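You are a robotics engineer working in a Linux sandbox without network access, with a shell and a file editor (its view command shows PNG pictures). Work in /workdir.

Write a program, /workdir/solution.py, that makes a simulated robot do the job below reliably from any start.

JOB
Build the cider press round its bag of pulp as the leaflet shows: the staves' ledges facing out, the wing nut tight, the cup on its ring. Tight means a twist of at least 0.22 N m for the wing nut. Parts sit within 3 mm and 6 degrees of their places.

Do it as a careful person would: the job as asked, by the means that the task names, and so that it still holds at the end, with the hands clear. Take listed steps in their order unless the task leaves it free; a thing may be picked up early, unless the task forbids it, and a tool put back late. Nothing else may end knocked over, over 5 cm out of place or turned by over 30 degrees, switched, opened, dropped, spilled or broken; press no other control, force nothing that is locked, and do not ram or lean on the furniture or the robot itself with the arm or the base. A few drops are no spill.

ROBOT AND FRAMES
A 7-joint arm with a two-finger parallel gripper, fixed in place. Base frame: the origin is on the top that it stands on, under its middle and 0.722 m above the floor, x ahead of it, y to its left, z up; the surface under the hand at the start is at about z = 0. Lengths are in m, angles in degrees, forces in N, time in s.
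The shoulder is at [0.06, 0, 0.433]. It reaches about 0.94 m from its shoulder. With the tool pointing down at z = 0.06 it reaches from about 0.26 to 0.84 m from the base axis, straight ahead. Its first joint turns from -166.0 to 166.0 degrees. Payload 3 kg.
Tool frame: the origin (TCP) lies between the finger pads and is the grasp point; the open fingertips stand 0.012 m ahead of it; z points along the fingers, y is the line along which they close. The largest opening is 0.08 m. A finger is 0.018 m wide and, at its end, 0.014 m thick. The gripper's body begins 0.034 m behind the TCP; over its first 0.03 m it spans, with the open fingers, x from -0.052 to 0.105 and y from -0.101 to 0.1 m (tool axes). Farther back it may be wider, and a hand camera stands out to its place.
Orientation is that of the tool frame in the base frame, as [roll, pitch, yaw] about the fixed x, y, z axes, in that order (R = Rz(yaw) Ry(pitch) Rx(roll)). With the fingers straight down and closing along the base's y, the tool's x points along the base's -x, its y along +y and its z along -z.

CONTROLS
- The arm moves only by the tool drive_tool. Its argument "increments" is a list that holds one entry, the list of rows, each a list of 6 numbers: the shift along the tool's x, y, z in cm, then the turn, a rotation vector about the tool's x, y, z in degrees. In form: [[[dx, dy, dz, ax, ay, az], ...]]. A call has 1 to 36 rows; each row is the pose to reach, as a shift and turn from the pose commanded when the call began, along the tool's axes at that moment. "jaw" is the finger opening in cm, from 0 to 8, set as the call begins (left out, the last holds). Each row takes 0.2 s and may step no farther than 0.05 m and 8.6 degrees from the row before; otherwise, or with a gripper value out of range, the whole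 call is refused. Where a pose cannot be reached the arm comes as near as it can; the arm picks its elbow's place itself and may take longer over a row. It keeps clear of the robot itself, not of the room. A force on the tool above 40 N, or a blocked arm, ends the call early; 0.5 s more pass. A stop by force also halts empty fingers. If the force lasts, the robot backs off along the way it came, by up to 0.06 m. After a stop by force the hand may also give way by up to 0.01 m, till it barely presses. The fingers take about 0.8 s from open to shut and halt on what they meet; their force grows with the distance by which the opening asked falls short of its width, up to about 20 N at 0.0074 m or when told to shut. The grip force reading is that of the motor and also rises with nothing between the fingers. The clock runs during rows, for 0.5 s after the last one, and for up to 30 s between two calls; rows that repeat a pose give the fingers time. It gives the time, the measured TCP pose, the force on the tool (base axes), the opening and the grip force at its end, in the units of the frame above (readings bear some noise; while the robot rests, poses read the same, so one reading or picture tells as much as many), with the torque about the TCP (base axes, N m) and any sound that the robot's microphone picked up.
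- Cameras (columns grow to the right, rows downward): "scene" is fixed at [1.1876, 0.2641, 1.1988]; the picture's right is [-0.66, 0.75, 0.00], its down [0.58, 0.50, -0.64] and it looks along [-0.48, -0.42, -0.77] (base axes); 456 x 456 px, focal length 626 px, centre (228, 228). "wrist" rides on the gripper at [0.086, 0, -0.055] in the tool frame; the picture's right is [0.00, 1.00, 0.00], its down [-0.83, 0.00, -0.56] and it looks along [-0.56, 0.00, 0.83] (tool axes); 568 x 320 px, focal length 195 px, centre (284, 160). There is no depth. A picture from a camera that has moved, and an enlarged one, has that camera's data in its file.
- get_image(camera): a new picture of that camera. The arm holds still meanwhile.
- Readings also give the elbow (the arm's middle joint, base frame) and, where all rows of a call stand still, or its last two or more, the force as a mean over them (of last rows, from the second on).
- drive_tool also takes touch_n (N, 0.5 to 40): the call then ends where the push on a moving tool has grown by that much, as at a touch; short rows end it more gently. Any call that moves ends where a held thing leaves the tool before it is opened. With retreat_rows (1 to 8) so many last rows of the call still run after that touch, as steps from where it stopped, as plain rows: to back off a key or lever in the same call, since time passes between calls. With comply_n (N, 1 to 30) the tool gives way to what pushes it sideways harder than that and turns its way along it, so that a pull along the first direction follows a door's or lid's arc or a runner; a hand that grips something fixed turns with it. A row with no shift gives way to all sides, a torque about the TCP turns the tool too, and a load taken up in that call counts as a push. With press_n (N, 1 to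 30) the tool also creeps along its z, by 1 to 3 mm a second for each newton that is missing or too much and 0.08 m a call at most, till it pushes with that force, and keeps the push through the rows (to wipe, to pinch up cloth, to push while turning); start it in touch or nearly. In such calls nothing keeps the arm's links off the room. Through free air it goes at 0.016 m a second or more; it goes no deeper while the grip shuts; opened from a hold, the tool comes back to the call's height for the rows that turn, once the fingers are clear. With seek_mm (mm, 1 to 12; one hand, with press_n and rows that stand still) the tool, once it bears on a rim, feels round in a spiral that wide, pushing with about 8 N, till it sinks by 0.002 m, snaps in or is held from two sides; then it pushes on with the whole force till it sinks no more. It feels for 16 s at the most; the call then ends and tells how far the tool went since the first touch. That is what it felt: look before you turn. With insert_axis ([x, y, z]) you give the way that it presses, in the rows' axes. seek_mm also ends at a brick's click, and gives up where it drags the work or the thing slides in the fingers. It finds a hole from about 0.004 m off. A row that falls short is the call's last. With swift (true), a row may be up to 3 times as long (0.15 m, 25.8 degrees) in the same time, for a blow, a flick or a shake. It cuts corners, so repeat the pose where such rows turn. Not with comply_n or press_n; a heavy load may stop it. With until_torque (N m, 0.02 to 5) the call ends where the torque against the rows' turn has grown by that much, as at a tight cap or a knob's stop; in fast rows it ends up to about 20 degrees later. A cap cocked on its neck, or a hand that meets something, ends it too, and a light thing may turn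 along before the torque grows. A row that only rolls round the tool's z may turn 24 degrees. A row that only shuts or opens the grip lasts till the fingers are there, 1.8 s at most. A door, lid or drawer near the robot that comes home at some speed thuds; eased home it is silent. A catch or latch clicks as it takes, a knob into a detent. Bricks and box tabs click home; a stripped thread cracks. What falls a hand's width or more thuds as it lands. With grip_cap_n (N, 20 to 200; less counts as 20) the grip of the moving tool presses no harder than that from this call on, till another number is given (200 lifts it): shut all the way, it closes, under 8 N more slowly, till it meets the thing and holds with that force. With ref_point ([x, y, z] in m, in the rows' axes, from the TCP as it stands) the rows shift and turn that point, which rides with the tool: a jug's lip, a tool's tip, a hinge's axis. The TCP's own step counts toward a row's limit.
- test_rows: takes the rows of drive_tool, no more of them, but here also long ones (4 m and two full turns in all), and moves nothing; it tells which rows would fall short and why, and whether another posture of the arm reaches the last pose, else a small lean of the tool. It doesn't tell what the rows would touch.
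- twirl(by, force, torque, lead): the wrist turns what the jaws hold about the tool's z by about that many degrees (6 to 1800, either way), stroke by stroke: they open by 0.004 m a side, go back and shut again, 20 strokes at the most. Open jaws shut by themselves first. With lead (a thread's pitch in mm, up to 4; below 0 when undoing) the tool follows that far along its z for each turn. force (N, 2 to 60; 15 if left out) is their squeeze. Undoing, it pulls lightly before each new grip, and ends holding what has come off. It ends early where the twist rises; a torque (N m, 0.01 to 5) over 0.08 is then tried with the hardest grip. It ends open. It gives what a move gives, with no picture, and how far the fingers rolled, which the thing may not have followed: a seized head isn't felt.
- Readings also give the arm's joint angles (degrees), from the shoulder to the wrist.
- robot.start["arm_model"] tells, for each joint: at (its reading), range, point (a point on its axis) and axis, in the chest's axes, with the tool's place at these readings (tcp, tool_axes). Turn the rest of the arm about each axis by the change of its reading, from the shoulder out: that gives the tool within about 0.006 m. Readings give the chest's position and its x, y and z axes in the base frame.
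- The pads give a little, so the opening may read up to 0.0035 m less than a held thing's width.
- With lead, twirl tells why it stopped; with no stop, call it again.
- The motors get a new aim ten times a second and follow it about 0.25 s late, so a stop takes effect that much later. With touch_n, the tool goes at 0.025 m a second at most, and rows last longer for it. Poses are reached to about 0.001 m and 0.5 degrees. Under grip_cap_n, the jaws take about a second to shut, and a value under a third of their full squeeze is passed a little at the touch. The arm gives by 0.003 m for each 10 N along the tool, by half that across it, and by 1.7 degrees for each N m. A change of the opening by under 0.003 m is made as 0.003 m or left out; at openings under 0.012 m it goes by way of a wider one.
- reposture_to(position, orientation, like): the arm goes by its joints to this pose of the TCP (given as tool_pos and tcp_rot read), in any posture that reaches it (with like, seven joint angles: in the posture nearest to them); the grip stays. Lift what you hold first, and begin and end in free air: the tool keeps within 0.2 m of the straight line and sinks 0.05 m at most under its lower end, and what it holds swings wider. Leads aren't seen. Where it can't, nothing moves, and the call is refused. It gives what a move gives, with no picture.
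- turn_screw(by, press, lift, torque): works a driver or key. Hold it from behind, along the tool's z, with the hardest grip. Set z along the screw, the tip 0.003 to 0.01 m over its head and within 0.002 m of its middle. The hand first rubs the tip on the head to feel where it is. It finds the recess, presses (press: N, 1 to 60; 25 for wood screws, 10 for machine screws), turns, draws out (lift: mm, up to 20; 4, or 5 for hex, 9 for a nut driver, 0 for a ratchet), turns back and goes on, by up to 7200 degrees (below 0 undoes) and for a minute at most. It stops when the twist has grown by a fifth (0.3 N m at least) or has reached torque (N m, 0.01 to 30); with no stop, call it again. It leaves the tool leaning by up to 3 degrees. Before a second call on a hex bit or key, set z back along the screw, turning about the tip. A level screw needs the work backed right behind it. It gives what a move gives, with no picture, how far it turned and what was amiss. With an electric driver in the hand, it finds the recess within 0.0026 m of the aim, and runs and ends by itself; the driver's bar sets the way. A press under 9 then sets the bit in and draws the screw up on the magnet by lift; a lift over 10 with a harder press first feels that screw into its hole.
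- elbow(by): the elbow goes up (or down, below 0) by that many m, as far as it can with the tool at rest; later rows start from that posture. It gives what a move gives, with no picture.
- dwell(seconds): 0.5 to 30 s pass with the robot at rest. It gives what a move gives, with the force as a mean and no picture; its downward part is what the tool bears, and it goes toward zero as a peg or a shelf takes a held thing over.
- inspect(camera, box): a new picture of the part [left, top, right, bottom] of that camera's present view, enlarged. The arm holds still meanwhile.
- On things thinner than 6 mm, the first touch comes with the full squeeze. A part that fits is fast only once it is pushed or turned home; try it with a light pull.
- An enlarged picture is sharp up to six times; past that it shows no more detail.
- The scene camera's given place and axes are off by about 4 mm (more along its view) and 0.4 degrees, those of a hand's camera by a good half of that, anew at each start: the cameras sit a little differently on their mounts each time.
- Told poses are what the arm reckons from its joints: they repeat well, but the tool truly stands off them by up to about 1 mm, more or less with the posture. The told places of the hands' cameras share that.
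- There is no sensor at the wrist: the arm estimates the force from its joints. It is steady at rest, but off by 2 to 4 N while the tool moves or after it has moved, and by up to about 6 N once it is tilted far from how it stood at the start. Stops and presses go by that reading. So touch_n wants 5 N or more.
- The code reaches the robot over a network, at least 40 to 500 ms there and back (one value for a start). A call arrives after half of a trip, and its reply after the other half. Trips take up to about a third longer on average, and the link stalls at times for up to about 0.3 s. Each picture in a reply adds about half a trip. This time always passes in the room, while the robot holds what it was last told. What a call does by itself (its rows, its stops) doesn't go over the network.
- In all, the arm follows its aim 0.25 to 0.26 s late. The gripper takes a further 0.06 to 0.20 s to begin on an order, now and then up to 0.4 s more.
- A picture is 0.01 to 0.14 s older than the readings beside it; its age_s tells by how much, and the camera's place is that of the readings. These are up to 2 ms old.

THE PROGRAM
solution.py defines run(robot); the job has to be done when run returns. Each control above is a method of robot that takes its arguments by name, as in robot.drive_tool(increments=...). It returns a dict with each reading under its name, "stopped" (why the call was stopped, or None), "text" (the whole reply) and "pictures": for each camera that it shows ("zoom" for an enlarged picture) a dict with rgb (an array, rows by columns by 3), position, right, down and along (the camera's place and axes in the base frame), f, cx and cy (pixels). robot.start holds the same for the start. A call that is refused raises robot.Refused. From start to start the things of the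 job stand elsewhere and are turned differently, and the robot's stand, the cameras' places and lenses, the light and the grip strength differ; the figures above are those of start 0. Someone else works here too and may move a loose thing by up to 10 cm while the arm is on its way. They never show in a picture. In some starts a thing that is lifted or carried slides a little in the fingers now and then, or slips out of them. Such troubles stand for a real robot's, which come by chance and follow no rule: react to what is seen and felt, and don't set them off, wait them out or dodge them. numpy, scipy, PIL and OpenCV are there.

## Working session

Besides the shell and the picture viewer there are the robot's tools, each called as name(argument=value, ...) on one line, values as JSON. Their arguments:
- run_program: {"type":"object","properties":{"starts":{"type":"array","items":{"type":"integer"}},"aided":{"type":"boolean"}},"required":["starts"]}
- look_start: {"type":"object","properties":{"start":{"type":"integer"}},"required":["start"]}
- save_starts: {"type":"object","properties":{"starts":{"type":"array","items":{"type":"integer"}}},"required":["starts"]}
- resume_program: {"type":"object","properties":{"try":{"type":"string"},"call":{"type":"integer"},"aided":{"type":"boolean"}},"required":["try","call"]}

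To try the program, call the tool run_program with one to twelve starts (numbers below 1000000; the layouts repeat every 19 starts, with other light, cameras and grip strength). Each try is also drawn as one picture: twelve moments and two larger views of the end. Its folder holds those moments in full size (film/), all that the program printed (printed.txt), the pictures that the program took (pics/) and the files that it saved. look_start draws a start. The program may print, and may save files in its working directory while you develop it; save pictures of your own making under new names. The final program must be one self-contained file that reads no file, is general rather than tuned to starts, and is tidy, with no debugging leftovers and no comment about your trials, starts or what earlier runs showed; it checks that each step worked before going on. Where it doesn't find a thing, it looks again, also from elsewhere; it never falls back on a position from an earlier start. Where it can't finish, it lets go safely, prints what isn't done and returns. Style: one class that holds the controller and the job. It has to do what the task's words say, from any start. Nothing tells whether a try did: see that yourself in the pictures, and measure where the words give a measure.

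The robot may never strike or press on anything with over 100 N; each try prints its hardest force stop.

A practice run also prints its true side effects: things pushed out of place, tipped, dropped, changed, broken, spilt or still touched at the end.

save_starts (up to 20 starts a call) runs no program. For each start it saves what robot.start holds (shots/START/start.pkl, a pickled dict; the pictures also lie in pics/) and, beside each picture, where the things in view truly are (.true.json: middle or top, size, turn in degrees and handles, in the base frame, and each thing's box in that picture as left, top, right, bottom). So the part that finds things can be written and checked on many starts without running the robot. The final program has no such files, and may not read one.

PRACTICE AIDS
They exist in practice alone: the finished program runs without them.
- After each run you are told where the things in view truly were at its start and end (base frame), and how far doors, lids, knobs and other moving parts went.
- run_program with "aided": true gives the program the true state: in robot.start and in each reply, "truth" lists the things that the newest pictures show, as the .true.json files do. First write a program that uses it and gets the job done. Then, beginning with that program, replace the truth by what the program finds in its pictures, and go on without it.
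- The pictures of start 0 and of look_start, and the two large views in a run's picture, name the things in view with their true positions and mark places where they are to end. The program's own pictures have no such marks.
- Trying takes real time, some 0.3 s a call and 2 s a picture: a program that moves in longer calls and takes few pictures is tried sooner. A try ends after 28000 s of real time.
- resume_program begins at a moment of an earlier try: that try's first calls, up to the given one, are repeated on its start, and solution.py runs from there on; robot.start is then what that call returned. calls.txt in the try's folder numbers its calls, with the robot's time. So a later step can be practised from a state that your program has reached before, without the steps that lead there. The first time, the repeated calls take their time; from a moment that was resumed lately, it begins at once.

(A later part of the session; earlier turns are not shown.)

```bash
cd /workdir; cut -c1-220 runs/040_start92/log.txt | head -150; cat runs/040_start92/printed.txt | cut -c1-200 | tail -30
```

```text
   swing off 7.91 [ 49.  -4.  -4. 130.   7.  72.  18.] [ 41.  -4.   4. 130.   7.  72.  18.] None
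mat [0.39 0.34 0.  ] 88.82 [0.68, 2952.37] [-0.0003  0.001  -0.0025  0.0008  0.0018 -0.001 ]
stand [0.66] [[0.46, True], [0.33, True], [0.34, True], [0.4, True], [0.35, True], [0.18, True], [0.12, False], [0.13, True], [0.07, False], [0.07, False], [0.07, False], [0.07, False]]
hoop [0.67] [[0.12, False], [0.1, False], [0.12, False], [0.05, False], [0.1, False], [0.09, False], [0.07, False], [0.07, False], [0.1, False], [0.08, False], [0.08, False]]
half plate [0.83, 0.47] [[0.24, False], [0.22, False], [0.2, False], [0.16, False], [0.18, False], [0.17, False], [0.25, False], [0.14, False], [0.13, False], [0.16, False], [0.15, False], [0.13, False], [0.08, False]]
wing nut [0.72] []
cup [0.74] []
disc [0.8] []
block [0.89, 0.89] []
stave [0.75, 0.74, 0.72, 0.7, 0.69, 0.64, 0.64, 0.57] [[0.23, False], [0.19, False], [0.28, False], [0.29, False], [0.28, False], [0.56, False], [0.3, False], [0.43, False], [0.27, False], [0.39, False], [0.22, False], [
stand [296.4 366.7   8.5][ -0.   -0.  -91.3] [0.82, 1720.1] [-0.      0.0004 -0.0025 -0.0001  0.0011 -0.0007]
   swing off 4.6 [  -6.   77. -100.  152.   52.  120.  -76.] [  -8.   82. -100.  152.   53.  124.  -78.] None
  confirm stave [ 143.2 -122.5    9.7][-150.3  -86.    61.3] moved [0.0085, 0.35] support 0.21 35.41
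   [view 1]
    round cup [ 0.26 -0.12  0.01] [0.0004, 0.081] 0.76 139.4
    round disc [ 0.18 -0.02  0.01] [0.0005, 0.27] 0.74 88.97
stave [] [[0.3, False], [0.13, False], [0.14, False], [0.22, False], [0.16, False], [0.14, False], [0.22, False], [0.2, False], [0.21, False], [0.16, False], [0.19, False], [0.13, False], [0.17, False]]
  search stave 3 [['[ 102.  -137.3   62.6][ 89.7  20.7 -90.1]', 0.46], ['[ 107.6 -120.4   17.1][ 88.3  18.1 -88.8]', 0.4], ['[ 110.9 -207.3   23.3][ 91.5  13.2 -88.6]', 0.34]]
   [view 2]
   [view 3]
   [view 4]
   swing off 3.28 [ 60.  68. -82. 156.  41.  84. -46.] [ 61.  72. -81. 156.  43.  86. -48.] None
   swing off 3.26 [-49.  48. -80. 142.  42.  94. -52.] [-48.  51. -81. 142.  44.  96. -54.] None
stave [] [[0.18, False], [0.2, False], [0.19, False], [0.16, False], [0.13, False], [0.22, False], [0.13, False], [0.15, False], [0.13, False], [0.2, False], [0.17, False], [0.12, False], [0.17, False]]
  close look stave 4 [['[ 107.6 -120.4   17.1][ 88.3  18.1 -88.8]', 0.4], ['[ 110.9 -207.3   23.3][ 91.5  13.2 -88.6]', 0.34], ['[ 103.6 -115.8   16.3][ 83.3   5.  -86.6]', 0.38]]
   [view 5]
   [view 6]
   [view 7]
   [view 8]
refused [-44.1  38.3 -69.6 129.6  64.3 107.3 -14.3] [-82.68  76.99 -79.19 160.71  69.57 114.06 -60.  ] 2
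   swing off 3.34 [-64.  54. -74. 146.  66. 108. -36.] [-63.  58. -74. 145.  67. 111. -37.] None
refused [-64.5  54.3 -73.5 145.5  65.6 107.8 -36. ] [-82.68  76.99 -79.19 160.71  69.57 114.06 -60.  ] 1
   swing off 3.54 [-74.  62. -76. 153.  66. 108. -47.] [-74.  66. -76. 153.  68. 111. -48.] None
refused [-74.4  62.1 -76.  153.4  66.2 107.9 -46.7] [-82.68  76.99 -79.19 160.71  69.57 114.06 -60.  ] 0
Setback: the hand did not get where it was to go: None.
   swing off 4.01 [-67.  72. -85. 164.  68. 108. -77.] [-67.  77. -84. 163.  69. 111. -78.] None
stave [] [[0.18, False], [0.15, False], [0.22, False], [0.13, False], [0.13, False], [0.15, False], [0.23, False], [0.18, False], [0.24, False], [0.24, False], [0.16, False], [0.2, False], [0.17, False]]
  close look stave 4 [['[ 110.9 -207.3   23.3][ 91.5  13.2 -88.6]', 0.34], ['[ 103.6 -115.8   16.3][ 83.3   5.  -86.6]', 0.38], ['[  44.2 -115.7   33.3][ 91.3  33.2 -89.9]', 0.45], ['[  12.  -113.1   10.7][83.6 89.2 83.5
   [view 9]
   [view 10]
   [view 11]
   [view 12]
   swing off 3.63 [ -52.   59. -101.  157.   62.  108.  -53.] [ -52.   63. -100.  156.   63.  111.  -54.] None
   swing off 3.74 [-56.  60. -87. 162.  72. 101. -59.] [-55.  63. -87. 162.  73. 104. -60.] None
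stave [] [[0.12, False], [0.12, False], [0.18, False], [0.13, False], [0.19, False], [0.2, False], [0.16, False], [0.16, False], [0.14, False], [0.11, False], [0.12, False], [0.14, False], [0.12, False]]
  close look stave 4 [['[ 103.6 -115.8   16.3][ 83.3   5.  -86.6]', 0.38], ['[  44.2 -115.7   33.3][ 91.3  33.2 -89.9]', 0.45], ['[  12.  -113.1   10.7][83.6 89.2 83.5]', 0.44], ['[ -25.9 -139.7   16.8][89.3 10.6 90.1]',
   [view 13]
   [view 14]
   [view 15]
   [view 16]
    round half plate [0.25 0.1  0.01] [0.0008, 0.2] 0.81 82.03
    round wing nut [ 0.37 -0.02  0.01] [0.0009, 0.13] 0.79 79.35
    round cup [ 0.26 -0.12  0.01] [0.0002, 0.0488] 0.67 69.36
stave [] [[0.17, False], [0.16, False], [0.18, False], [0.1, False], [0.24, False], [0.15, False], [0.19, False], [0.22, False], [0.03, False], [0.25, False], [0.25, False], [0.29, False], [0.36, False]]
  search stave 4 [['[  18.5 -134.1   42.5][-84.4  10.4  90.8]', 0.43], ['[  60.6 -155.7   19.5][ 85.6   3.4 -90.9]', 0.33], ['[  10.7 -190.1   79.4][127.3   0.9 -98.7]', 0.32]]
   [view 17]
   [view 18]
   [view 19]
   [view 20]
stave [0.53] [[0.2, False], [0.16, False], [0.17, False], [0.21, False], [0.19, False], [0.17, False], [0.14, False], [0.14, False], [0.2, False], [0.2, False], [0.18, False], [0.15, False]]
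  close look stave 3 [['[  60.6 -155.7   19.5][ 85.6   3.4 -90.9]', 0.33], ['[  10.7 -190.1   79.4][127.3   0.9 -98.7]', 0.32], ['[ -55.6 -124.    85.2][-90.3   0.8  90. ]', 0.69], ['[ -43.4 -111.1   17.4][ 90.2 -13.4  9
   [view 21]
   [view 22]
   [view 23]
   swing off 4.19 [ 27. -50. -96. 156. -60.  93.  58.] [ 27. -54. -96. 156. -62.  96.  60.] None
   swing off 3.1 [-87.  56. -80. 155.  63.  99. -47.] [-87.  59. -80. 155.  64. 102. -48.] None
stave [] [[0.15, False], [0.14, False], [0.15, False], [0.16, False], [0.13, False], [0.13, False], [0.11, False], [0.1, False], [0.09, False], [0.09, False], [0.1, False], [0.09, False], [0.13, False]]
  close look stave 4 [['[  10.7 -190.1   79.4][127.3   0.9 -98.7]', 0.32], ['[ -55.6 -124.    85.2][-90.3   0.8  90. ]', 0.69], ['[ -43.4 -111.1   17.4][ 90.2 -13.4  90. ]', 0.53], ['[  27.1 -126.9   50.9][ 90.1  32.2 -9
   [view 24]
   [view 25]
   [view 26]
   [view 27]
   swing off 3.24 [ 20. -51. -94. 156. -64.  96.  53.] [ 19. -55. -94. 155. -65.  99.  54.] None
stave [] [[0.17, False], [0.16, False], [0.17, False], [0.18, False], [0.12, False], [0.16, False], [0.15, False], [0.09, False], [0.13, False], [0.12, False], [0.12, False], [0.18, False], [0.1, False]]
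  close look stave 4 [['[ -55.6 -124.    85.2][-90.3   0.8  90. ]', 0.69], ['[ -43.4 -111.1   17.4][ 90.2 -13.4  90. ]', 0.53], ['[  27.1 -126.9   50.9][ 90.1  32.2 -90. ]', 0.36]]
   [view 28]
   [view 29]
   [view 30]
   [view 31]
  confirm stave [ -56.7 -124.    85.3][-90.1   1.2  90. ] moved [0.0012, 0.39] support 0.21 101.48
   [view 32]
   swing off 3.08 [-107.    9.  -18.  128.   -9.   83.  -60.] [-110.    9.  -15.  127.   -9.   84.  -60.] None
   swing off 8.42 [-92.   3.   6. 141. -22.  82. -36.] [-101.    3.   15.  140.  -22.   82.  -36.] None
stave [] [[0.25, False], [0.17, False], [0.2, False], [0.17, False], [0.26, False], [0.2, False], [0.15, False], [0.27, False], [0.27, False], [0.27, False], [0.14, False], [0.16, False], [0.18, False]]
  search stave 3 [['[ -58.1 -124.2   84.8][-90.1   0.3  89.9]', 0.71]]
   [view 33]
   [view 34]
   [view 35]
   swing off 3.98 [-117.   13.    7.  140.  -23.   74.  -25.] [-121.   13.   11.  140.  -24.   75.  -24.] None
  confirm stave [ -59.2 -124.2   84.9][-90.1   1.   90. ] moved [0.0011, 0.63] support 0.2 101.42
   [view 36]
== 330 stave seat [339.2 770.2   9. ][  0.    0.  -66.6] grip [ 8.5  0.  72. ][180.  20.   0.] [ 67.  76.   2.  53.  19.  39. -60.] [   5.   28.   30.  139. -148.   -6.   90.] 1.0 cpu 146
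    round stave [0.27 0.78 0.01] [0.0013, 0.99] 0.72 65.31
    likeness [0.78, 0.56]
  confirm stave [338.6 772.3   9. ][  0.    0.  -68.3] moved [0.0022, 1.65] support 0.78 47.36
   [view 37]
Setback: a part was not where it had been.
   swing off 5.46 [ 98.   4.   0.  82.  18.  36. -51.] [104.   4.  -5.  82.  18.  36. -52.] None
   swing off 5.0 [ 148.  -58.   85.  136.   33.   86. -129.] [ 147.  -63.   84.  136.   36.   88. -132.] None
Setback: no free way for the arm.
Setback: no free way for the arm.
   swing off 3.03 [154. -78.  76. 142.  47. 105. -10.] [153. -81.  76. 142.  48. 107. -12.] None
stave [0.44] [[0.27, False], [0.22, False], [0.16, False], [0.18, False], [0.13, False], [0.24, False], [0.25, True], [0.15, False], [0.15, False], [0.14, False], [0.19, False], [0.23, False]]
  search stave 3 [['[-165.2 -124.3   84.3][89.9 -0.3 89.9]', 0.72], ['[ -14.1 -141.6    6.2][-112.5   84.5   68. ]', 0.44]]
   [view 38]
   [view 39]
   [view 40]
   swing off 6.02 [ 89. -46. -37. 117. -53. 123.   7.] [ 95. -49. -39. 116. -55. 127.  10.] None
   swing off 3.96 [ 42. -34. -52. 135. -43. 105.  17.] [ 46. -37. -55. 134. -45. 107.  18.] None
stave [] [[0.35, False], [0.24, False], [0.36, False], [0.24, False], [0.24, False], [0.23, False], [0.23, False], [0.29, False], [0.25, False], [0.18, False], [0.26, False], [0.24, False], [0.16, False]]
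  search stave 3 [['[-165.  -124.    84.6][89.7 -1.1 89.8]', 0.62], ['[ -13.4 -186.5   24.3][-90.9  11.5  89.4]', 0.43], ['[ -24.2 -140.8   14.1][-92.9   0.2 -89.7]', 0.41]]
   [view 41]
   [view 42]
   [view 43]
stave [] [[0.32, False], [0.14, False], [0.27, False], [0.2, False], [0.16, False], [0.25, False], [0.17, False], [0.17, False], [0.14, False], [0.21, False], [0.16, False], [0.14, False], [0.17, False]]
  close look stave 3 [['[ -13.4 -186.5   24.3][-90.9  11.5  89.4]', 0.43], ['[ -24.2 -140.8   14.1][-92.9   0.2 -89.7]', 0.41], ['[-163.  -124.1   84.6][89.9  0.8 89.9]', 0.6], ['[-173. -110.   14.][-90.5  27.3 -90.1]', 
   [view 44]
   [view 45]
   [view 46]
   swing off 10.66 [-59.   1. -16. 162. -37.  56.  24.] [-69.   1.  -6. 162. -37.  57.  24.] None
   swing off 3.54 [-97.  18.   7. 139. -27.  70. -31.] [-100.   18.   11.  139.  -28.   70.  -30.] None
stave [] [[0.15, False], [0.1, False], [0.17, False], [0.21, False], [0.18, False], [0.13, False], [0.11, False], [0.17, False], [0.08, False], [0.1, False], [0.14, False], [0.15, False], [0.1, False]]
  close look stave 4 [['[ -24.2 -140.8   14.1][-92.9   0.2 -89.7]', 0.41], ['[-163.  -124.1   84.6][89.9  0.8 89.9]', 0.6], ['[-173. -110.   14.][-90.5  27.3 -90.1]', 0.44], ['[-106.  -138.1   48.5][-89.5  62.6  90.6]', 
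   [view 47]
   [view 48]
   [view 49]
   [view 50]
   swing off 4.96 [-97.   5.  57. 149. -21.  76.  11.] [-102.    6.   61.  149.  -22.   76.   12.] None
   swing off 8.39 [-55.  -4.  15. 132. -16.  97.  -1.] [-47.  -3.   7. 132. -17.  98.   0.] None
   swing off 4.72 [ -78.   75. -104.  152.   52.  127.  -51.] [ -79.   80. -103.  152.   53.  131.  -54.] None
refused [ -77.8   75.4 -103.5  152.2   52.2  127.   -50.9] [-74.44  88.7  -76.17 162.92  77.54 125.78 -60.  ] 2
   swing off 4.65 [-76.  77. -90. 158.  64. 122. -54.] [-76.  82. -90. 158.  65. 126. -55.] None
refused [-75.9  77.4 -90.2 158.1  64.  122.4 -53.6] [-74.44  88.7  -76.17 162.92  77.54 125.78 -60.  ] 1
   swing off 4.35 [-76.  79. -84. 161.  70. 120. -56.] [-75.  83. -83. 161.  71. 124. -57.] None
refused [-75.7  78.7 -83.5 160.8  69.7 120.3 -55.9] [-74.44  88.7  -76.17 162.92  77.54 125.78 -60.  ] 0
Setback: the hand did not get where it was to go: None.
refused [-75.7  78.7 -82.9 161.1  70.2 120.  -56. ] [-59.08  93.   -80.35 164.71  78.8  127.36 -78.  ] 2
refused [-75.7  78.7 -82.9 161.1  70.2 120.  -56. ] [-67.39  85.85 -81.63 162.91  74.5  123.68 -67.  ] 1
refused [-75.7  78.7 -82.9 161.1  70.2 120.  -56. ] [-71.54  82.28 -82.26 162.    72.35 121.84 -61.5 ] 0
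Setback: the hand did not get where it was to go: None.
stave [] [[0.23, False], [0.19, False], [0.14, False], [0.18, False], [0.17, False], [0.21, False], [0.13, False], [0.18, False], [0.1, False], [0.2, False], [0.26, False], [0.12, False], [0.12, False]]
  close look stave 3 [['[-163.  -124.1   84.6][89.9  0.8 89.9]', 0.6], ['[-173. -110.   14.][-90.5  27.3 -90.1]', 0.44], ['[-106.  -138.1   48.5][-89.5  62.6  90.6]', 0.42], ['[  42.  -113.6   23.7][-90.1  -7.6  90. ]', 
   [view 51]
   [view 52]
   [view 53]
   swing off 3.06 [-25.   5.  -1. 121.  20.  62.  60.] [-28.   5.   2. 121.  20.  62.  60.] None
stave [0.63] [[0.24, False], [0.18, False], [0.23, False], [0.21, False], [0.29, False], [0.09, False], [0.28, False], [0.26, False], [0.2, False], [0.19, False], [0.2, False], [0.3, False]]
  search stave 18 [['[272.3 492.4   9. ][  0.    0.  153.1]', 0.63], ['[ -64.6 -242.3   15.9][90.   0.  90.1]', 0.34], ['[ -26.6 -205.4   16.6][-89.2   7.  -89.7]', 0.33]]
   [view 54]
   [view 55]
Setback: the hand did not get where it was to go: None.
Setback: a part was not where it had been.
Setback: no free way for the arm.
Setback: no free way for the arm.
Setback: the hand did not get where it was to go: None.
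Setback: the hand did not get where it was to go: None.
Setback: the stave slipped out of the fingers.
Stopped: a stave is not to be found.
Not done: stave not in its place, stave not in its place, stave not in its place, stave not in its place, stave not in its place, stave not in its place, stave not in its place, stave not in its place
```

```bash
cd /workdir; cut -c1-260 runs/040_start92/log.txt | sed -n '151,400p' | grep -v "view \|swing off\|^stave \[" | head -70; cat dev/t_run1.py; grep -n "^stave" runs/040_start92/log.txt | head -1 | cut -c1-700; sed -n 1,109p dev/p4_shapes.py
```

```text
  close look stave 4 [['[ -64.6 -242.3   15.9][90.   0.  90.1]', 0.34], ['[ -26.6 -205.4   16.6][-89.2   7.  -89.7]', 0.33], ['[272.2 492.1   9. ][  0.    0.  153.7]', 0.75]]
  search stave 18 [['[272.6 492.1   9. ][  0.    0.  153.9]', 0.65], ['[ 27.  221.4  48.1][-93.8  -2.2 -90. ]', 0.42], ['[ 328.4 -254.7   23.2][90.7 -9.2 90. ]', 0.36]]
  close look stave 4 [['[ 27.  221.4  48.1][-93.8  -2.2 -90. ]', 0.42], ['[ 328.4 -254.7   23.2][90.7 -9.2 90. ]', 0.36], ['[272.2 492.3   9. ][  0.    0.  153.8]', 0.77]]
== 669 stave seat [338.6 772.3   9. ][  0.    0.  -68.3] grip [-2.  0. 90.][180.  30.   0.] [ 67.  72.   2.  58.  36.  33. -72.] [ -28.   41.   53.  146. -135.    4.   60.] 1.0 cpu 291
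    round stave [0.18 0.81 0.01] [0.0019, 0.75] 0.61 57.95
    round stave [0.27 0.78 0.01] [0.0005, 0.22] 0.75 65.21
    likeness [0.78, 0.54]
  confirm stave [338.5 772.4   9. ][  0.    0.  -67.9] moved [0.0001, 0.39] support 0.78 48.31
    likeness [0.82, 0.63]
  confirm stave [338.7 772.1   9. ][  0.    0.  -68.3] moved [0.0004, 0.4] support 0.82 98.06
  feel None short [0.17 1.25 0.8 ] force [-0.5  0.3 -0.2]
  gripped 0.032 0.0318 26.2 [-0.6  0.6 -0.4]
  held stave change [-2.52 -0.4  -0.31  7.96 -8.04 -1.6 ] support [0.72, 0.8] 49.36 0.032
  drop seat caution 1.0 room 0.003 [ -25.   39.   52.  145. -138.    3.   66.]
  STOP 689.7 the held thing left the tool; the commanded pose is now the measured one 0.0 [-0.7 -0.3 -0.3]
Setback: the stave slipped out of the fingers.
  search stave 3 []
  search stave 4 []
  search stave 18 [['[136.8 106.7  14.8][ 145.    86.4 -127.1]', 0.48], ['[ 204.  -262.4   78.2][129.2   6.  -90.5]', 0.43], ['[ 248.6 -264.8   91.1][141.1   6.2 -90.9]', 0.37]]
  close look stave 4 [['[ 204.  -262.4   78.2][129.2   6.  -90.5]', 0.43], ['[ 248.6 -264.8   91.1][141.1   6.2 -90.9]', 0.37]]
  close look stave 4 [['[ 248.6 -264.8   91.1][141.1   6.2 -90.9]', 0.37]]
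  close look stave 4 []
  search stave 18 [['[ 207.  -262.2   56. ][113.8   9.1 -89.7]', 0.4], ['[ 309.7 -257.6   13.5][ 88.7   7.3 -90.2]', 0.4]]
  close look stave 4 [['[ 309.7 -257.6   13.5][ 88.7   7.3 -90.2]', 0.4]]
  close look stave 4 []
  search stave 3 []
  search stave 4 []
  search stave 18 [['[140.2 105.2  13.1][172.6  86.7 -97. ]', 0.48]]
  close look stave 4 []
  search stave 18 [['[  -8.4 -174.4   19.3][-160.6   81.1   15.7]', 0.36], ['[ 136.9 -197.3   16.6][ 85.2  -8.5 -89.8]', 0.31]]
  close look stave 4 [['[ 136.9 -197.3   16.6][ 85.2  -8.5 -89.8]', 0.31]]
  close look stave 4 [['[  12.6 -141.2   30.9][83.6 14.2 90. ]', 0.33]]
Stopped: a stave is not to be found.
Not done: stave not in its place, stave not in its place, stave not in its place, stave not in its place, stave not in its place, stave not in its place, stave not in its place, stave not in its place, hoop not in its place, half plate not in its place, half p
## state 1 time 1316.4 cpu 558
"""t_run1.py RUNDIR : first-survey detection again, from the run's own pictures"""
import sys; sys.path.insert(0,'/workdir/dev')
from t_state import *
def runviews(R,mount):
    V=[]
    for f in sorted(glob.glob(R+'/pics/*_zoom.json'),key=lambda f:int(os.path.basename(f).split('_')[0])):
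        d=json.load(open(f))
        if V and abs(d['f']-V[0].f)>1: break
        d['rgb']=cv2.imread(f[:-4]+'png')[...,::-1]; v=make_view(d,mount); v.tool=v.told@inverse(CAMERA); v.blockers=[Record(shape=finger_shape(80),pose=v.tool)]; V.append(v)
    return V
if __name__=='__main__':
  for run in sys.argv[1:]:
    job=getjob(run,1); R=glob.glob('/workdir/runs/%s*'%run)[0]; V=runviews(R,pickle.load(open(R+'/state01.pk','rb'))['mount']); t=time.time()
    F=find_parts({k:v[0] for k,v in PARTS.items()},V,job.table_cells(),job.things[:2],job.mat,job.random)
    print(run,len(V),'%.0fs'%(time.time()-t),[show(t.pose) for t in F if t.name=='block'])
10:stave [0.75, 0.74, 0.72, 0.7, 0.69, 0.64, 0.64, 0.57] [[0.23, False], [0.19, False], [0.28, False], [0.29, False], [0.28, False], [0.56, False], [0.3, False], [0.43, False], [0.27, False], [0.39, False], [0.22, False], [0.14, False], [0.19, False], [0.22, False], [0.26, False], [0.16, False], [0.3, False], [0.3, False], [0.24, False]]


# ---------------------------------------------------------------- the things, drawn in mm

def around(solids, count):
    return [carry(turn(Z, 360 * k / count), solid) for k in range(count) for solid in solids]


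def stand_shape():
    socket = [box(68, 71, -20, 20, 65, 83), box(50.7, 53.4, -16.7, 16.7, 65, 83),
              box(53.4, 68, 16.7, 20, 65, 83), box(53.4, 68, -20, -16.7, 65, 83)]
    spout = [box(80, 106, -12.1, 12.1, 61.5, 65), box(84, 106, 9.2, 12.1, 65, 73), box(84, 106, -12.1, -9.2, 65, 73)]
    return make_shape([box(-95, 150, -88, 88, 0, 15.8), lathe((86.2, 58), (86.2, 65), sides=48),
                       *tube(82.1, 86.2, 65, 76.2, 48, skip=1), *spout, *around(socket, 8)],
                      [lathe((62, 15), (62, 58)), lathe((46, 65), (50, 80), (50, 139), (45, 147)),
                       lathe((6, 147), (6, 219), (4, 222), sides=12)], circles=[(117, 18.3, 28.5, 1)])


def mat_shape():
    """The green mat with the rack and the leaflet that stand on it."""
    ribs = [box(162 + 66 * k, 203 + 66 * k, y - 3.3, y + 3.3, 9, 25) for k in range(4) for y in (136, 157.4, 204, 225.4)]
    leaflet = [(x, y, z) for x in (-410, 11) for y, z in ((-62, 13), (-218, 285), (-221, 283), (-65, 9))]
    easel = [(x, y, z) for x in (-410, 11) for y, z in ((-70, 9), (-259, 9), (-215, 270))]
    return make_shape([box(-469, 469, -259, 259, 0, 9), *ribs, leaflet], [easel], piece=12, grain=7, above=11)


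def stave_shape():
    tongue = [(x, y, z) for y in (-15.9, 15.9)
              for x, z in ((-6.5, 83), (1.7, 83), (1.7, 101), (-0.8, 105), (-5.2, 105), (-6.5, 103.5))]
    return make_shape([box(-6.5, 6.5, -15.9, 15.9, 0, 83), np.array(tongue)], grain=3)


def nut_shape():
    wing = [carry(shift(z=16.5) @ turn(Y, 90), lathe((5.6, 14), (5.6, 48), sides=16)),
            carry(shift(54, 0, 16.5), lathe((4.2, -9), (9, -4), (9, 4), (4.2, 9), sides=16))]
    return make_shape([lathe((15, 0), (15, 26)), *around(wing, 2)],
                      circles=[(0, 26, 6.3, 1), (0, 0, 6.3, -1)], piece=5)


SHAPES = {
    "mat": mat_shape(),
    "stand": stand_shape(),
    "stave": stave_shape(),
    "hoop": make_shape([*tube(65.3, 68.5, 0, 16, 48), *around([box(68.5, 90, -7, 7, 0, 16)], 2)]),
    "half plate": make_shape([lathe((51.2, 0), (51.2, 11), sides=20, start=-82.2, end=82.2),
                              box(19, 33, -35.5, 35.5, 11, 28)]),
    "block": make_shape([box(-43, 43, -10, 10, 0, 20)]),
    "disc": make_shape([lathe((28, 0), (28, 12))], circles=[(0, 12, 6.9, 1), (0, 0, 6.9, -1)]),
    "wing nut": nut_shape(),
    "ring": make_shape([lathe((28.7, -0.9), (28.7, -0.7), sides=48)], circles=[(0, -0.7, 27.3, 1)], piece=4),
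    "cup": make_shape([lathe((24, 1.3), (26.1, 33.6)), lathe((26.8, 33.6), (26.8, 36.6))], [lathe((22, 0), (22, 1.3))],
                      circles=[(0, 36.5, 23.1, 1)]),
    "pedestal": make_shape([], [box(-200, 147, -122, 222, 58, 100), lathe((100, 0), (100, 58)),
                                carry(shift(-165, 180), lathe((45, 100), (35, 1200), sides=12))], grain=8),
}


MAT_SIZE = np.array([0.938, 0.518])
MAT_HEIGHT = 0.009
NOWHERE = shift(z=-1)
TRAY = np.r_[lathe((88, 60), (88, 80)), [(0, 0, 222)]] * MM


def make_thing(name, at):
    return Record(name=name, shape=SHAPES[name], pose=at, bevel=0.1 * MM, seat=None, lost=at is NOWHERE, last=None, doubt=0.0)


def corners_of(thing):
    return carry(thing.pose, thing.shape.corners)


def middle_of(thing):
    return carry(thing.pose, thing.shape.centre)


def fingers(opening):
    inner = opening / 2
    return around([box(-9, 9, inner, inner + 14, -7, 12),
                   np.r_[box(-9, 9, inner + 2, inner + 14, -7, -7), box(-10.5, 10.5, inner + 2, inner + 27, -35, -24)]], 2)


@lru_cache(maxsize=None)
def finger_shape(opening):
    """What the fingers hide from the hand's camera, with some margin."""
    return make_shape([], [(solid[:, None] + box(-1.5, 1.5, -0.5, 0.5, -1.5, 1.5)).reshape(-1, 3)
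                           for solid in fingers(opening)], grain=25)


@lru_cache(maxsize=None)
def hand_shape(opening, sweep=0):
    """The hand in the tool frame, its fingers that many mm apart, with the room that it sweeps in backing off."""
    body = np.r_[box(-18, 18, -96, 96, -33, -33), box(-21, 21, -105, 105, -45, -45), box(-32, 32, -105, 105, -112, -100)]
    camera = np.array([(92 + x, y, -63 + z) for y in (-16, 16) for x, z in ((20, -3), (3, 20), (-20, 3), (-3, -20))])
    bracket = np.r_[box(20, 20, -9, 9, -100, -86), box(85, 85, -9, 9, -74, -58)]
    flange = np.r_[lathe((48, -155), (48, -108), sides=10), box(-27, 27, -96, -96, -155, -108)]
    solids = [*fingers(opening), body, box(-53, -30, -17, 17, -80, -42), camera, bracket, flange]
    return make_shape([], [np.r_[solid, solid - sweep * Z] for solid in solids], grain=200)


# Balls that cover the hand on its way: centre in the tool frame (mm), radius (mm).
HAND_BALLS = np.array([*[(0, y, -2, 24) for y in (-40, -14, 14, 40)],
                       *[(0, y, z, 36) for y in (-80, -40, 0, 40, 80) for z in (-52, -92)],
                       (-38, 0, -62, 30), (92, 0, -63, 25), (55, 0, -80, 22), (0, -55, -130, 52)]) * MM
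CAMERA = shift(0.0856, 0, -0.0537) @ turn(Y, -34.2) @ turn(Z, 90)
SIGHT = pose(CAMERA[:3, 3]) @ turn(Y, -19)
ROLLS = np.arange(-204.0, 116.0, 6.0)
DETOUR_MARGINS = np.array([[6, 50, 6, 6, 6, 6, 6], [-6, -6, -6, -16, -6, -6, -6]])
JOINT_WEIGHTS = np.array([1, 1, 0.7, 0.8, 0.5, 0.5, 0.25])
WRIST_SIZE = np.array([568, 320])
```

```bash
cd /workdir; ls -d runs/* | sed 's/runs\///' | tr '\n' ' '; echo; for d in runs/0[2-4]*; do s=$(grep -h "^Stopped\|^Not done\|^The press" $d/printed.txt 2>/dev/null | cut -c1-70 | tr '\n' '|'); n=$(grep -c "slipped" $d/printed.txt 2>/dev/null); echo "$(basename $d) slips=$n $s"; done | grep -v "The press is built" | head -50
```

```text
019_start19 019_start20 019_start21 019_start22 019_start23 019_start24 019_start25 019_start26 019_start27 019_start28 019_start29 019_start30 020_start31 020_start32 020_start33 020_start34 020_start35 020_start36 020_start37 020_start38 021_start39 021_start40 021_start41 021_start42 021_start43 021_start44 021_start45 021_start46 021_start47 021_start48 022_start49 022_start50 022_start51 022_start52 023_start53 023_start54 023_start55 023_start56 023_start57 023_start58 023_start59 023_start60 023_start61 023_start62 024_start3 025_start3 026_start14 027_start61 028_start63 028_start64 028_start65 028_start66 028_start67 028_start68 028_start69 028_start70 028_start71 028_start72 028_start73 028_start74 029_start75 029_start76 029_start77 029_start78 029_start79 029_start80 029_start81 029_start82 029_start83 029_start84 029_start85 029_start86 030_start84 031_start84 032_start84 033_start84 034_start84 035_start80 036_start80 037_start84 038_start75 039_start84 040_start87 040_start88 040_start89 040_start90 040_start91 040_start92 040_start93 040_start94 040_start95 040_start96 040_start97 040_start98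 
020_start31 slips=0 
020_start32 slips=0 
020_start33 slips=0 
020_start34 slips=0 
020_start35 slips=0 
020_start36 slips=0 
020_start37 slips=0 
020_start38 slips=0 
021_start39 slips=8 Stopped: no wing nut could be brought to its place.|Not done: wing nut not in its place, cup not in its place, wing nut no|
021_start40 slips=3 Stopped: there is no way to bring a stave to its place.|Not done: stave not in its place, hoop not in its place, half plate no|
021_start41 slips=5 
021_start42 slips=1 Stopped: a stave is not to be found.|Not done: stave not in its place, stave not in its place, hoop not in |
021_start44 slips=4 Stopped: a hoop is not to be found.|Not done: hoop not in its place, half plate not in its place, half pla|
021_start45 slips=11 Stopped: a wing nut is not to be found.|Not done: wing nut not in its place, cup not in its place, wing nut no|
021_start46 slips=4 Stopped: no half plate could be brought to its place.|Not done: half plate not in its place, block not in its place, block n|
021_start47 slips=8 Stopped: a wing nut is not to be found.|Not done: wing nut not in its place, cup not in its place, wing nut no|
021_start48 slips=2 Stopped: a half plate is not to be found.|Not done: half plate not in its place, block not in its place, block n|
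022_start49 slips=0 
022_start50 slips=0 
022_start51 slips=1 
022_start52 slips=0 
023_start55 slips=0 Stopped: there is no way to bring a half plate to its place.|Not done: half plate not in its place, block not in its place, block n|
023_start61 slips=1 Not done: block not in its place.|
023_start62 slips=2 Stopped: there is no way to bring a stave to its place.|Not done: stave not in its place, hoop not in its place, half plate no|
024_start3 slips= 
025_start3 slips=0 
026_start14 slips=0 
028_start65 slips=4 Stopped: a wing nut is not to be found.|Not done: wing nut not in its place, cup not in its place, wing nut no|
028_start66 slips=0 Stopped: there is no way to bring a block to its place.|Not done: block not in its place, disc not in its place, wing nut not |
028_start67 slips=3 Stopped: no wing nut could be brought to its place.|Not done: wing nut not in its place, cup not in its place, wing nut no|
028_start72 slips=3 Stopped: there is no way to bring a stave to its place.|Not done: stave not in its place, hoop not in its place, half plate no|
030_start84 slips=0 
031_start84 slips=0 
032_start84 slips=0 
033_start84 slips=0 
034_start84 slips=0 
035_start80 slips=0 
036_start80 slips=0 
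037_start84 slips=0 Not done: half plate not in its place.|
039_start84 slips=0 Not done: half plate not in its place.|
040_start88 slips=0 Not done: half plate not in its place.|
040_start92 slips=1 Stopped: a stave is not to be found.|Not done: stave not in its place, stave not in its place, stave not in|
040_start93 slips=6 Not done: half plate not in its place.|
040_start95 slips=2 Not done: block not in its place.|
040_start97 slips=0 Not done: block not in its place.|
```

```bash
cd /workdir; cut -c1-200 runs/040_start95/log.txt | grep -n "block\|in seat\|squeez\|final\|Setback\|Stopped\|Not done\|## state" | tail -62
```

```text
699:  held block change [-0.08  0.24  0.02  0.64 -1.3  -6.44] support [0.68, 0.69, 0.69, 0.64, 0.69, 0.69, 0.31, 0.19, 0.68, 0.48, 0.38, 0.4] 25.76 0.0191
703:  held block change [ 0.11  0.11  0.03  0.11  5.88 -2.92] support [0.67, 0.7, 0.7, 0.7, 0.7] 25.25 0.0191
708:  held block change [ 0.49 -0.06 -0.2   1.1  20.18  1.17] support [0.63, 0.76] 24.33 0.0191
713:  held block change [-0.04 -0.1  -0.    0.81 -2.46  2.47] support [0.72, 0.7] 24.36 0.0191
718:  held block change [ 0.01  0.01 -0.01 -0.16  0.41 -0.22] support [0.74, 0.73] 24.35 0.0191
723:  held block change [ 0.01  0.06  0.    0.38  0.9  -2.32] support [0.71, 0.71] 24.34 0.0191
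733:  in seat [  0.5  20.1 173.7][-0.1 -0.5 -0.1] [0.81, 0.81] 35.94
734:## state 12 time 1119.0 cpu 249
735:== 1119 block seat [  -4.8 -280.9    9. ][  0.   0. 173.] grip [20.  0. 18.][-180.  -10. -180.] [-132.   45.    7.  136. -144.   -6. -156.] [-23.  15. -11. 137.  -5.  37. -30.] 1.0 cpu 250
739:  confirm block [  -4.5 -280.3    9. ][  0.    0.  172.7] moved [0.0006, 0.3] support 0.83 33.48
741:  confirm block [  -4.6 -280.1    9. ][  0.    0.  172.8] moved [0.0002, 0.0113] support 0.88 65.0
745:  held block change [ 0.11  0.12  0.19 -0.64 -4.44 -5.09] support [0.79, 0.8] 27.16 0.0191
750:  held block change [ 1.01  0.17  0.06  0.27 43.37  3.2 ] support [0.69, 0.77] 27.47 0.0191
754:  held block change [-0.14 -0.18  0.01 -0.61  1.07 -4.37] support [0.77, 0.78] 27.48 0.0191
759:  held block change [-0.02  0.01 -0.    0.03 -0.26  0.39] support [0.75, 0.77] 27.47 0.0191
769:  in seat [ -0.8 -20.3 174.9][  0.2   0.3 180. ] [0.74, 0.75] 33.61
770:## state 13 time 1160.0 cpu 251
776:  squeezed 0.0561 [ 0.  -0.4  0.6] 0.0
780:  in seat [ -0.2  17.3 173.1][-0.6 -0.3  0.3] [0.79, 0.44] 46.38
784:  in seat [ -0.8 -16.5 173.4][   0.8   -0.  -178.2] [0.8, 0.33] 43.41
793:Setback: a part was not where it had been.
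830:  in seat [  0.3   0.6 194.2][   0.    -0.1 -160.4] [0.84, 0.83] 39.26
831:## state 14 time 1249.8 cpu 258
858:  in seat [  0.3  -0.3 214. ][  0.1  -0.1 -91.5] [0.72, 0.21] 76.63
862:  in seat [  0.5   0.9 214.9][ -0.    0.1 -91.5] [0.79, 0.79, 0.26, 0.21, 0.25, 0.28, 0.27, 0.28, 0.28, 0.27, 0.31, 0.79] 79.23
869:  in seat [  0.4   1.  214. ][ 0.2 -0.2 87.4] [0.78, 0.78, 0.39, 0.36, 0.25, 0.22, 0.21, 0.36, 0.41, 0.39, 0.37, 0.78] 71.65
876:  in seat [  0.3   1.  213.1][ -0.2   0.2 -91.7] [0.79, 0.38, 0.42, 0.42, 0.43, 0.2, 0.21, 0.33, 0.36, 0.35, 0.39, 0.79] 70.86
883:  in seat [  0.3   0.9 212.4][ 0.4 -0.1 88.8] [0.79, 0.8, 0.36, 0.41, 0.37, 0.24, 0.23, 0.37, 0.38, 0.36, 0.35, 0.79] 71.33
890:  in seat [  0.2   0.8 211.5][ -0.3  -0.  -90.8] [0.79, 0.8, 0.48, 0.47, 0.47, 0.23, 0.2, 0.4, 0.4, 0.36, 0.33, 0.8] 70.44
897:  in seat [  0.3   1.1 210.9][ 0.1 -0.2 89. ] [0.79, 0.8, 0.44, 0.43, 0.45, 0.23, 0.25, 0.25, 0.35, 0.37, 0.37, 0.8] 69.17
904:  in seat [  0.1   0.9 210.3][ -0.3   0.2 -89.8] [0.77, 0.77, 0.41, 0.41, 0.42, 0.2, 0.19, 0.25, 0.32, 0.34, 0.33, 0.78] 69.24
911:  in seat [  0.2   1.  209.4][ 0.3 -0.2 90.2] [0.79, 0.79, 0.39, 0.43, 0.39, 0.2, 0.18, 0.27, 0.33, 0.37, 0.34, 0.79] 69.18
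918:  in seat [  0.2   0.9 208.4][  0.2   0.1 -89.8] [0.79, 0.79, 0.42, 0.39, 0.43, 0.27, 0.26, 0.26, 0.31, 0.34, 0.36, 0.79] 69.19
925:  in seat [  0.4   1.  207.7][-0.1 -0.2 90.5] [0.8, 0.33, 0.41, 0.4, 0.43, 0.21, 0.26, 0.27, 0.33, 0.35, 0.35, 0.81] 69.18
932:  in seat [  0.3   0.9 206.8][ -0.1   0.1 -89.9] [0.8, 0.34, 0.39, 0.41, 0.41, 0.2, 0.27, 0.27, 0.31, 0.36, 0.34, 0.8] 68.56
939:  in seat [  0.1   0.7 206.4][   0.    -0.2 -126.2] [0.79, 0.79, 0.25, 0.32, 0.29, 0.4, 0.42, 0.27, 0.23, 0.28, 0.33, 0.79] 63.33
946:  in seat [  0.3   0.3 205.9][   0.4   -0.2 -161.8] [0.81, 0.81, 0.46, 0.27, 0.27, 0.3, 0.26, 0.41, 0.42, 0.42, 0.23, 0.81] 67.73
953:  in seat [  0.2   0.3 205.7][  0.6   0.1 161.8] [0.8, 0.79, 0.26, 0.31, 0.34, 0.37, 0.26, 0.28, 0.22, 0.26, 0.49, 0.8] 68.58
960:  in seat [ -0.1   0.6 206.1][  0.2   0.2 136.7] [0.8, 0.78, 0.78, 0.24, 0.24, 0.24, 0.34, 0.33, 0.32, 0.25, 0.26, 0.38] 59.47
962:## state 15 time 1563.7 cpu 266
994:  in seat [116.5  -0.9  18.5][ -0.1   0.2 -50. ] [0.8, 0.8] 62.76
995:## state 16 time 1619.4 cpu 275
998:  final hoop [  1.7   0.5 149.2][   0.5    0.2 -179.8] [0.0018, 0.63] 0.68 345.91
999:  final half plate [  0.7   0.6 145.8][ 0.2 -0.4  0.3] [0.0008, 0.54] 0.72 114.02
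1000:  final half plate [ -0.5  -0.2 146.3][  -0.5    0.2 -179.7] [0.0006, 0.58] 0.7 94.11
1001:  final wing nut [  0.6   0.5 205.7][  0.5  -0.  137.3] [0.0007, 0.5] 0.82 183.55
1002:  final cup [116.8  -0.7  18.3][  0.5  -0.1 -51.4] [0.0009, 0.53] 0.75 117.23
1003:  final disc [  0.1   0.7 193.8][   0.5    0.4 -160.9] [0.0008, 0.63] 0.85 108.12
1004:  final block [ -0.8  17.8 173.5][-0.7  0.1 -0.1] [0.0008, 0.69] 0.82 93.14
1005:  final block [ -1.2 -15.1 173.5][  -0.8    0.  -178.2] [0.0031, 1.98] 0.81 89.81
1006:  final stave [-42.6 -42.6  66.2][   0.    -0.4 -134.9] [0.001, 0.4] 0.69 99.44
1007:  final stave [ 42.6 -42.5  66.1][ -0.3   0.1 -46.4] [0.0007, 1.4] 0.64 98.74
1008:  final stave [-43.3  42.5  66.2][  1.   -0.3 135.5] [0.0006, 1.15] 0.72 113.66
1009:  final stave [-0.2 62.2 66.6][ 0.4 -0.5 88.6] [0.0013, 1.57] 0.72 70.85
1010:  final stave [-60.    1.   66.3][  -0.4    0.  -179.9] [0.0011, 0.43] 0.7 72.85
1011:  final stave [43.8 42.9 65.7][-0.4 -0.3 45.8] [0.0004, 0.96] 0.68 74.86
1012:  final stave [ -0.9 -62.1  66.6][ -0.5  -1.1 -90.6] [0.001, 1.32] 0.65 82.2
1013:  final stave [61.1  0.3 66. ][-0.1 -0.2  0.4] [0.0006, 0.41] 0.62 71.64
1019:block [] [[0.08, False], [0.09, False], [0.1, False], [0.04, False], [0.05, False], [0.05, False], [0.05, False]]
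1020:  search block 4 [['[ 420.9 -282.8  182. ][-1.1  0.3  1.2]', 0.74]]
1025:Not done: block not in its place.
1026:## state 17 time 1645.4 cpu 277
```

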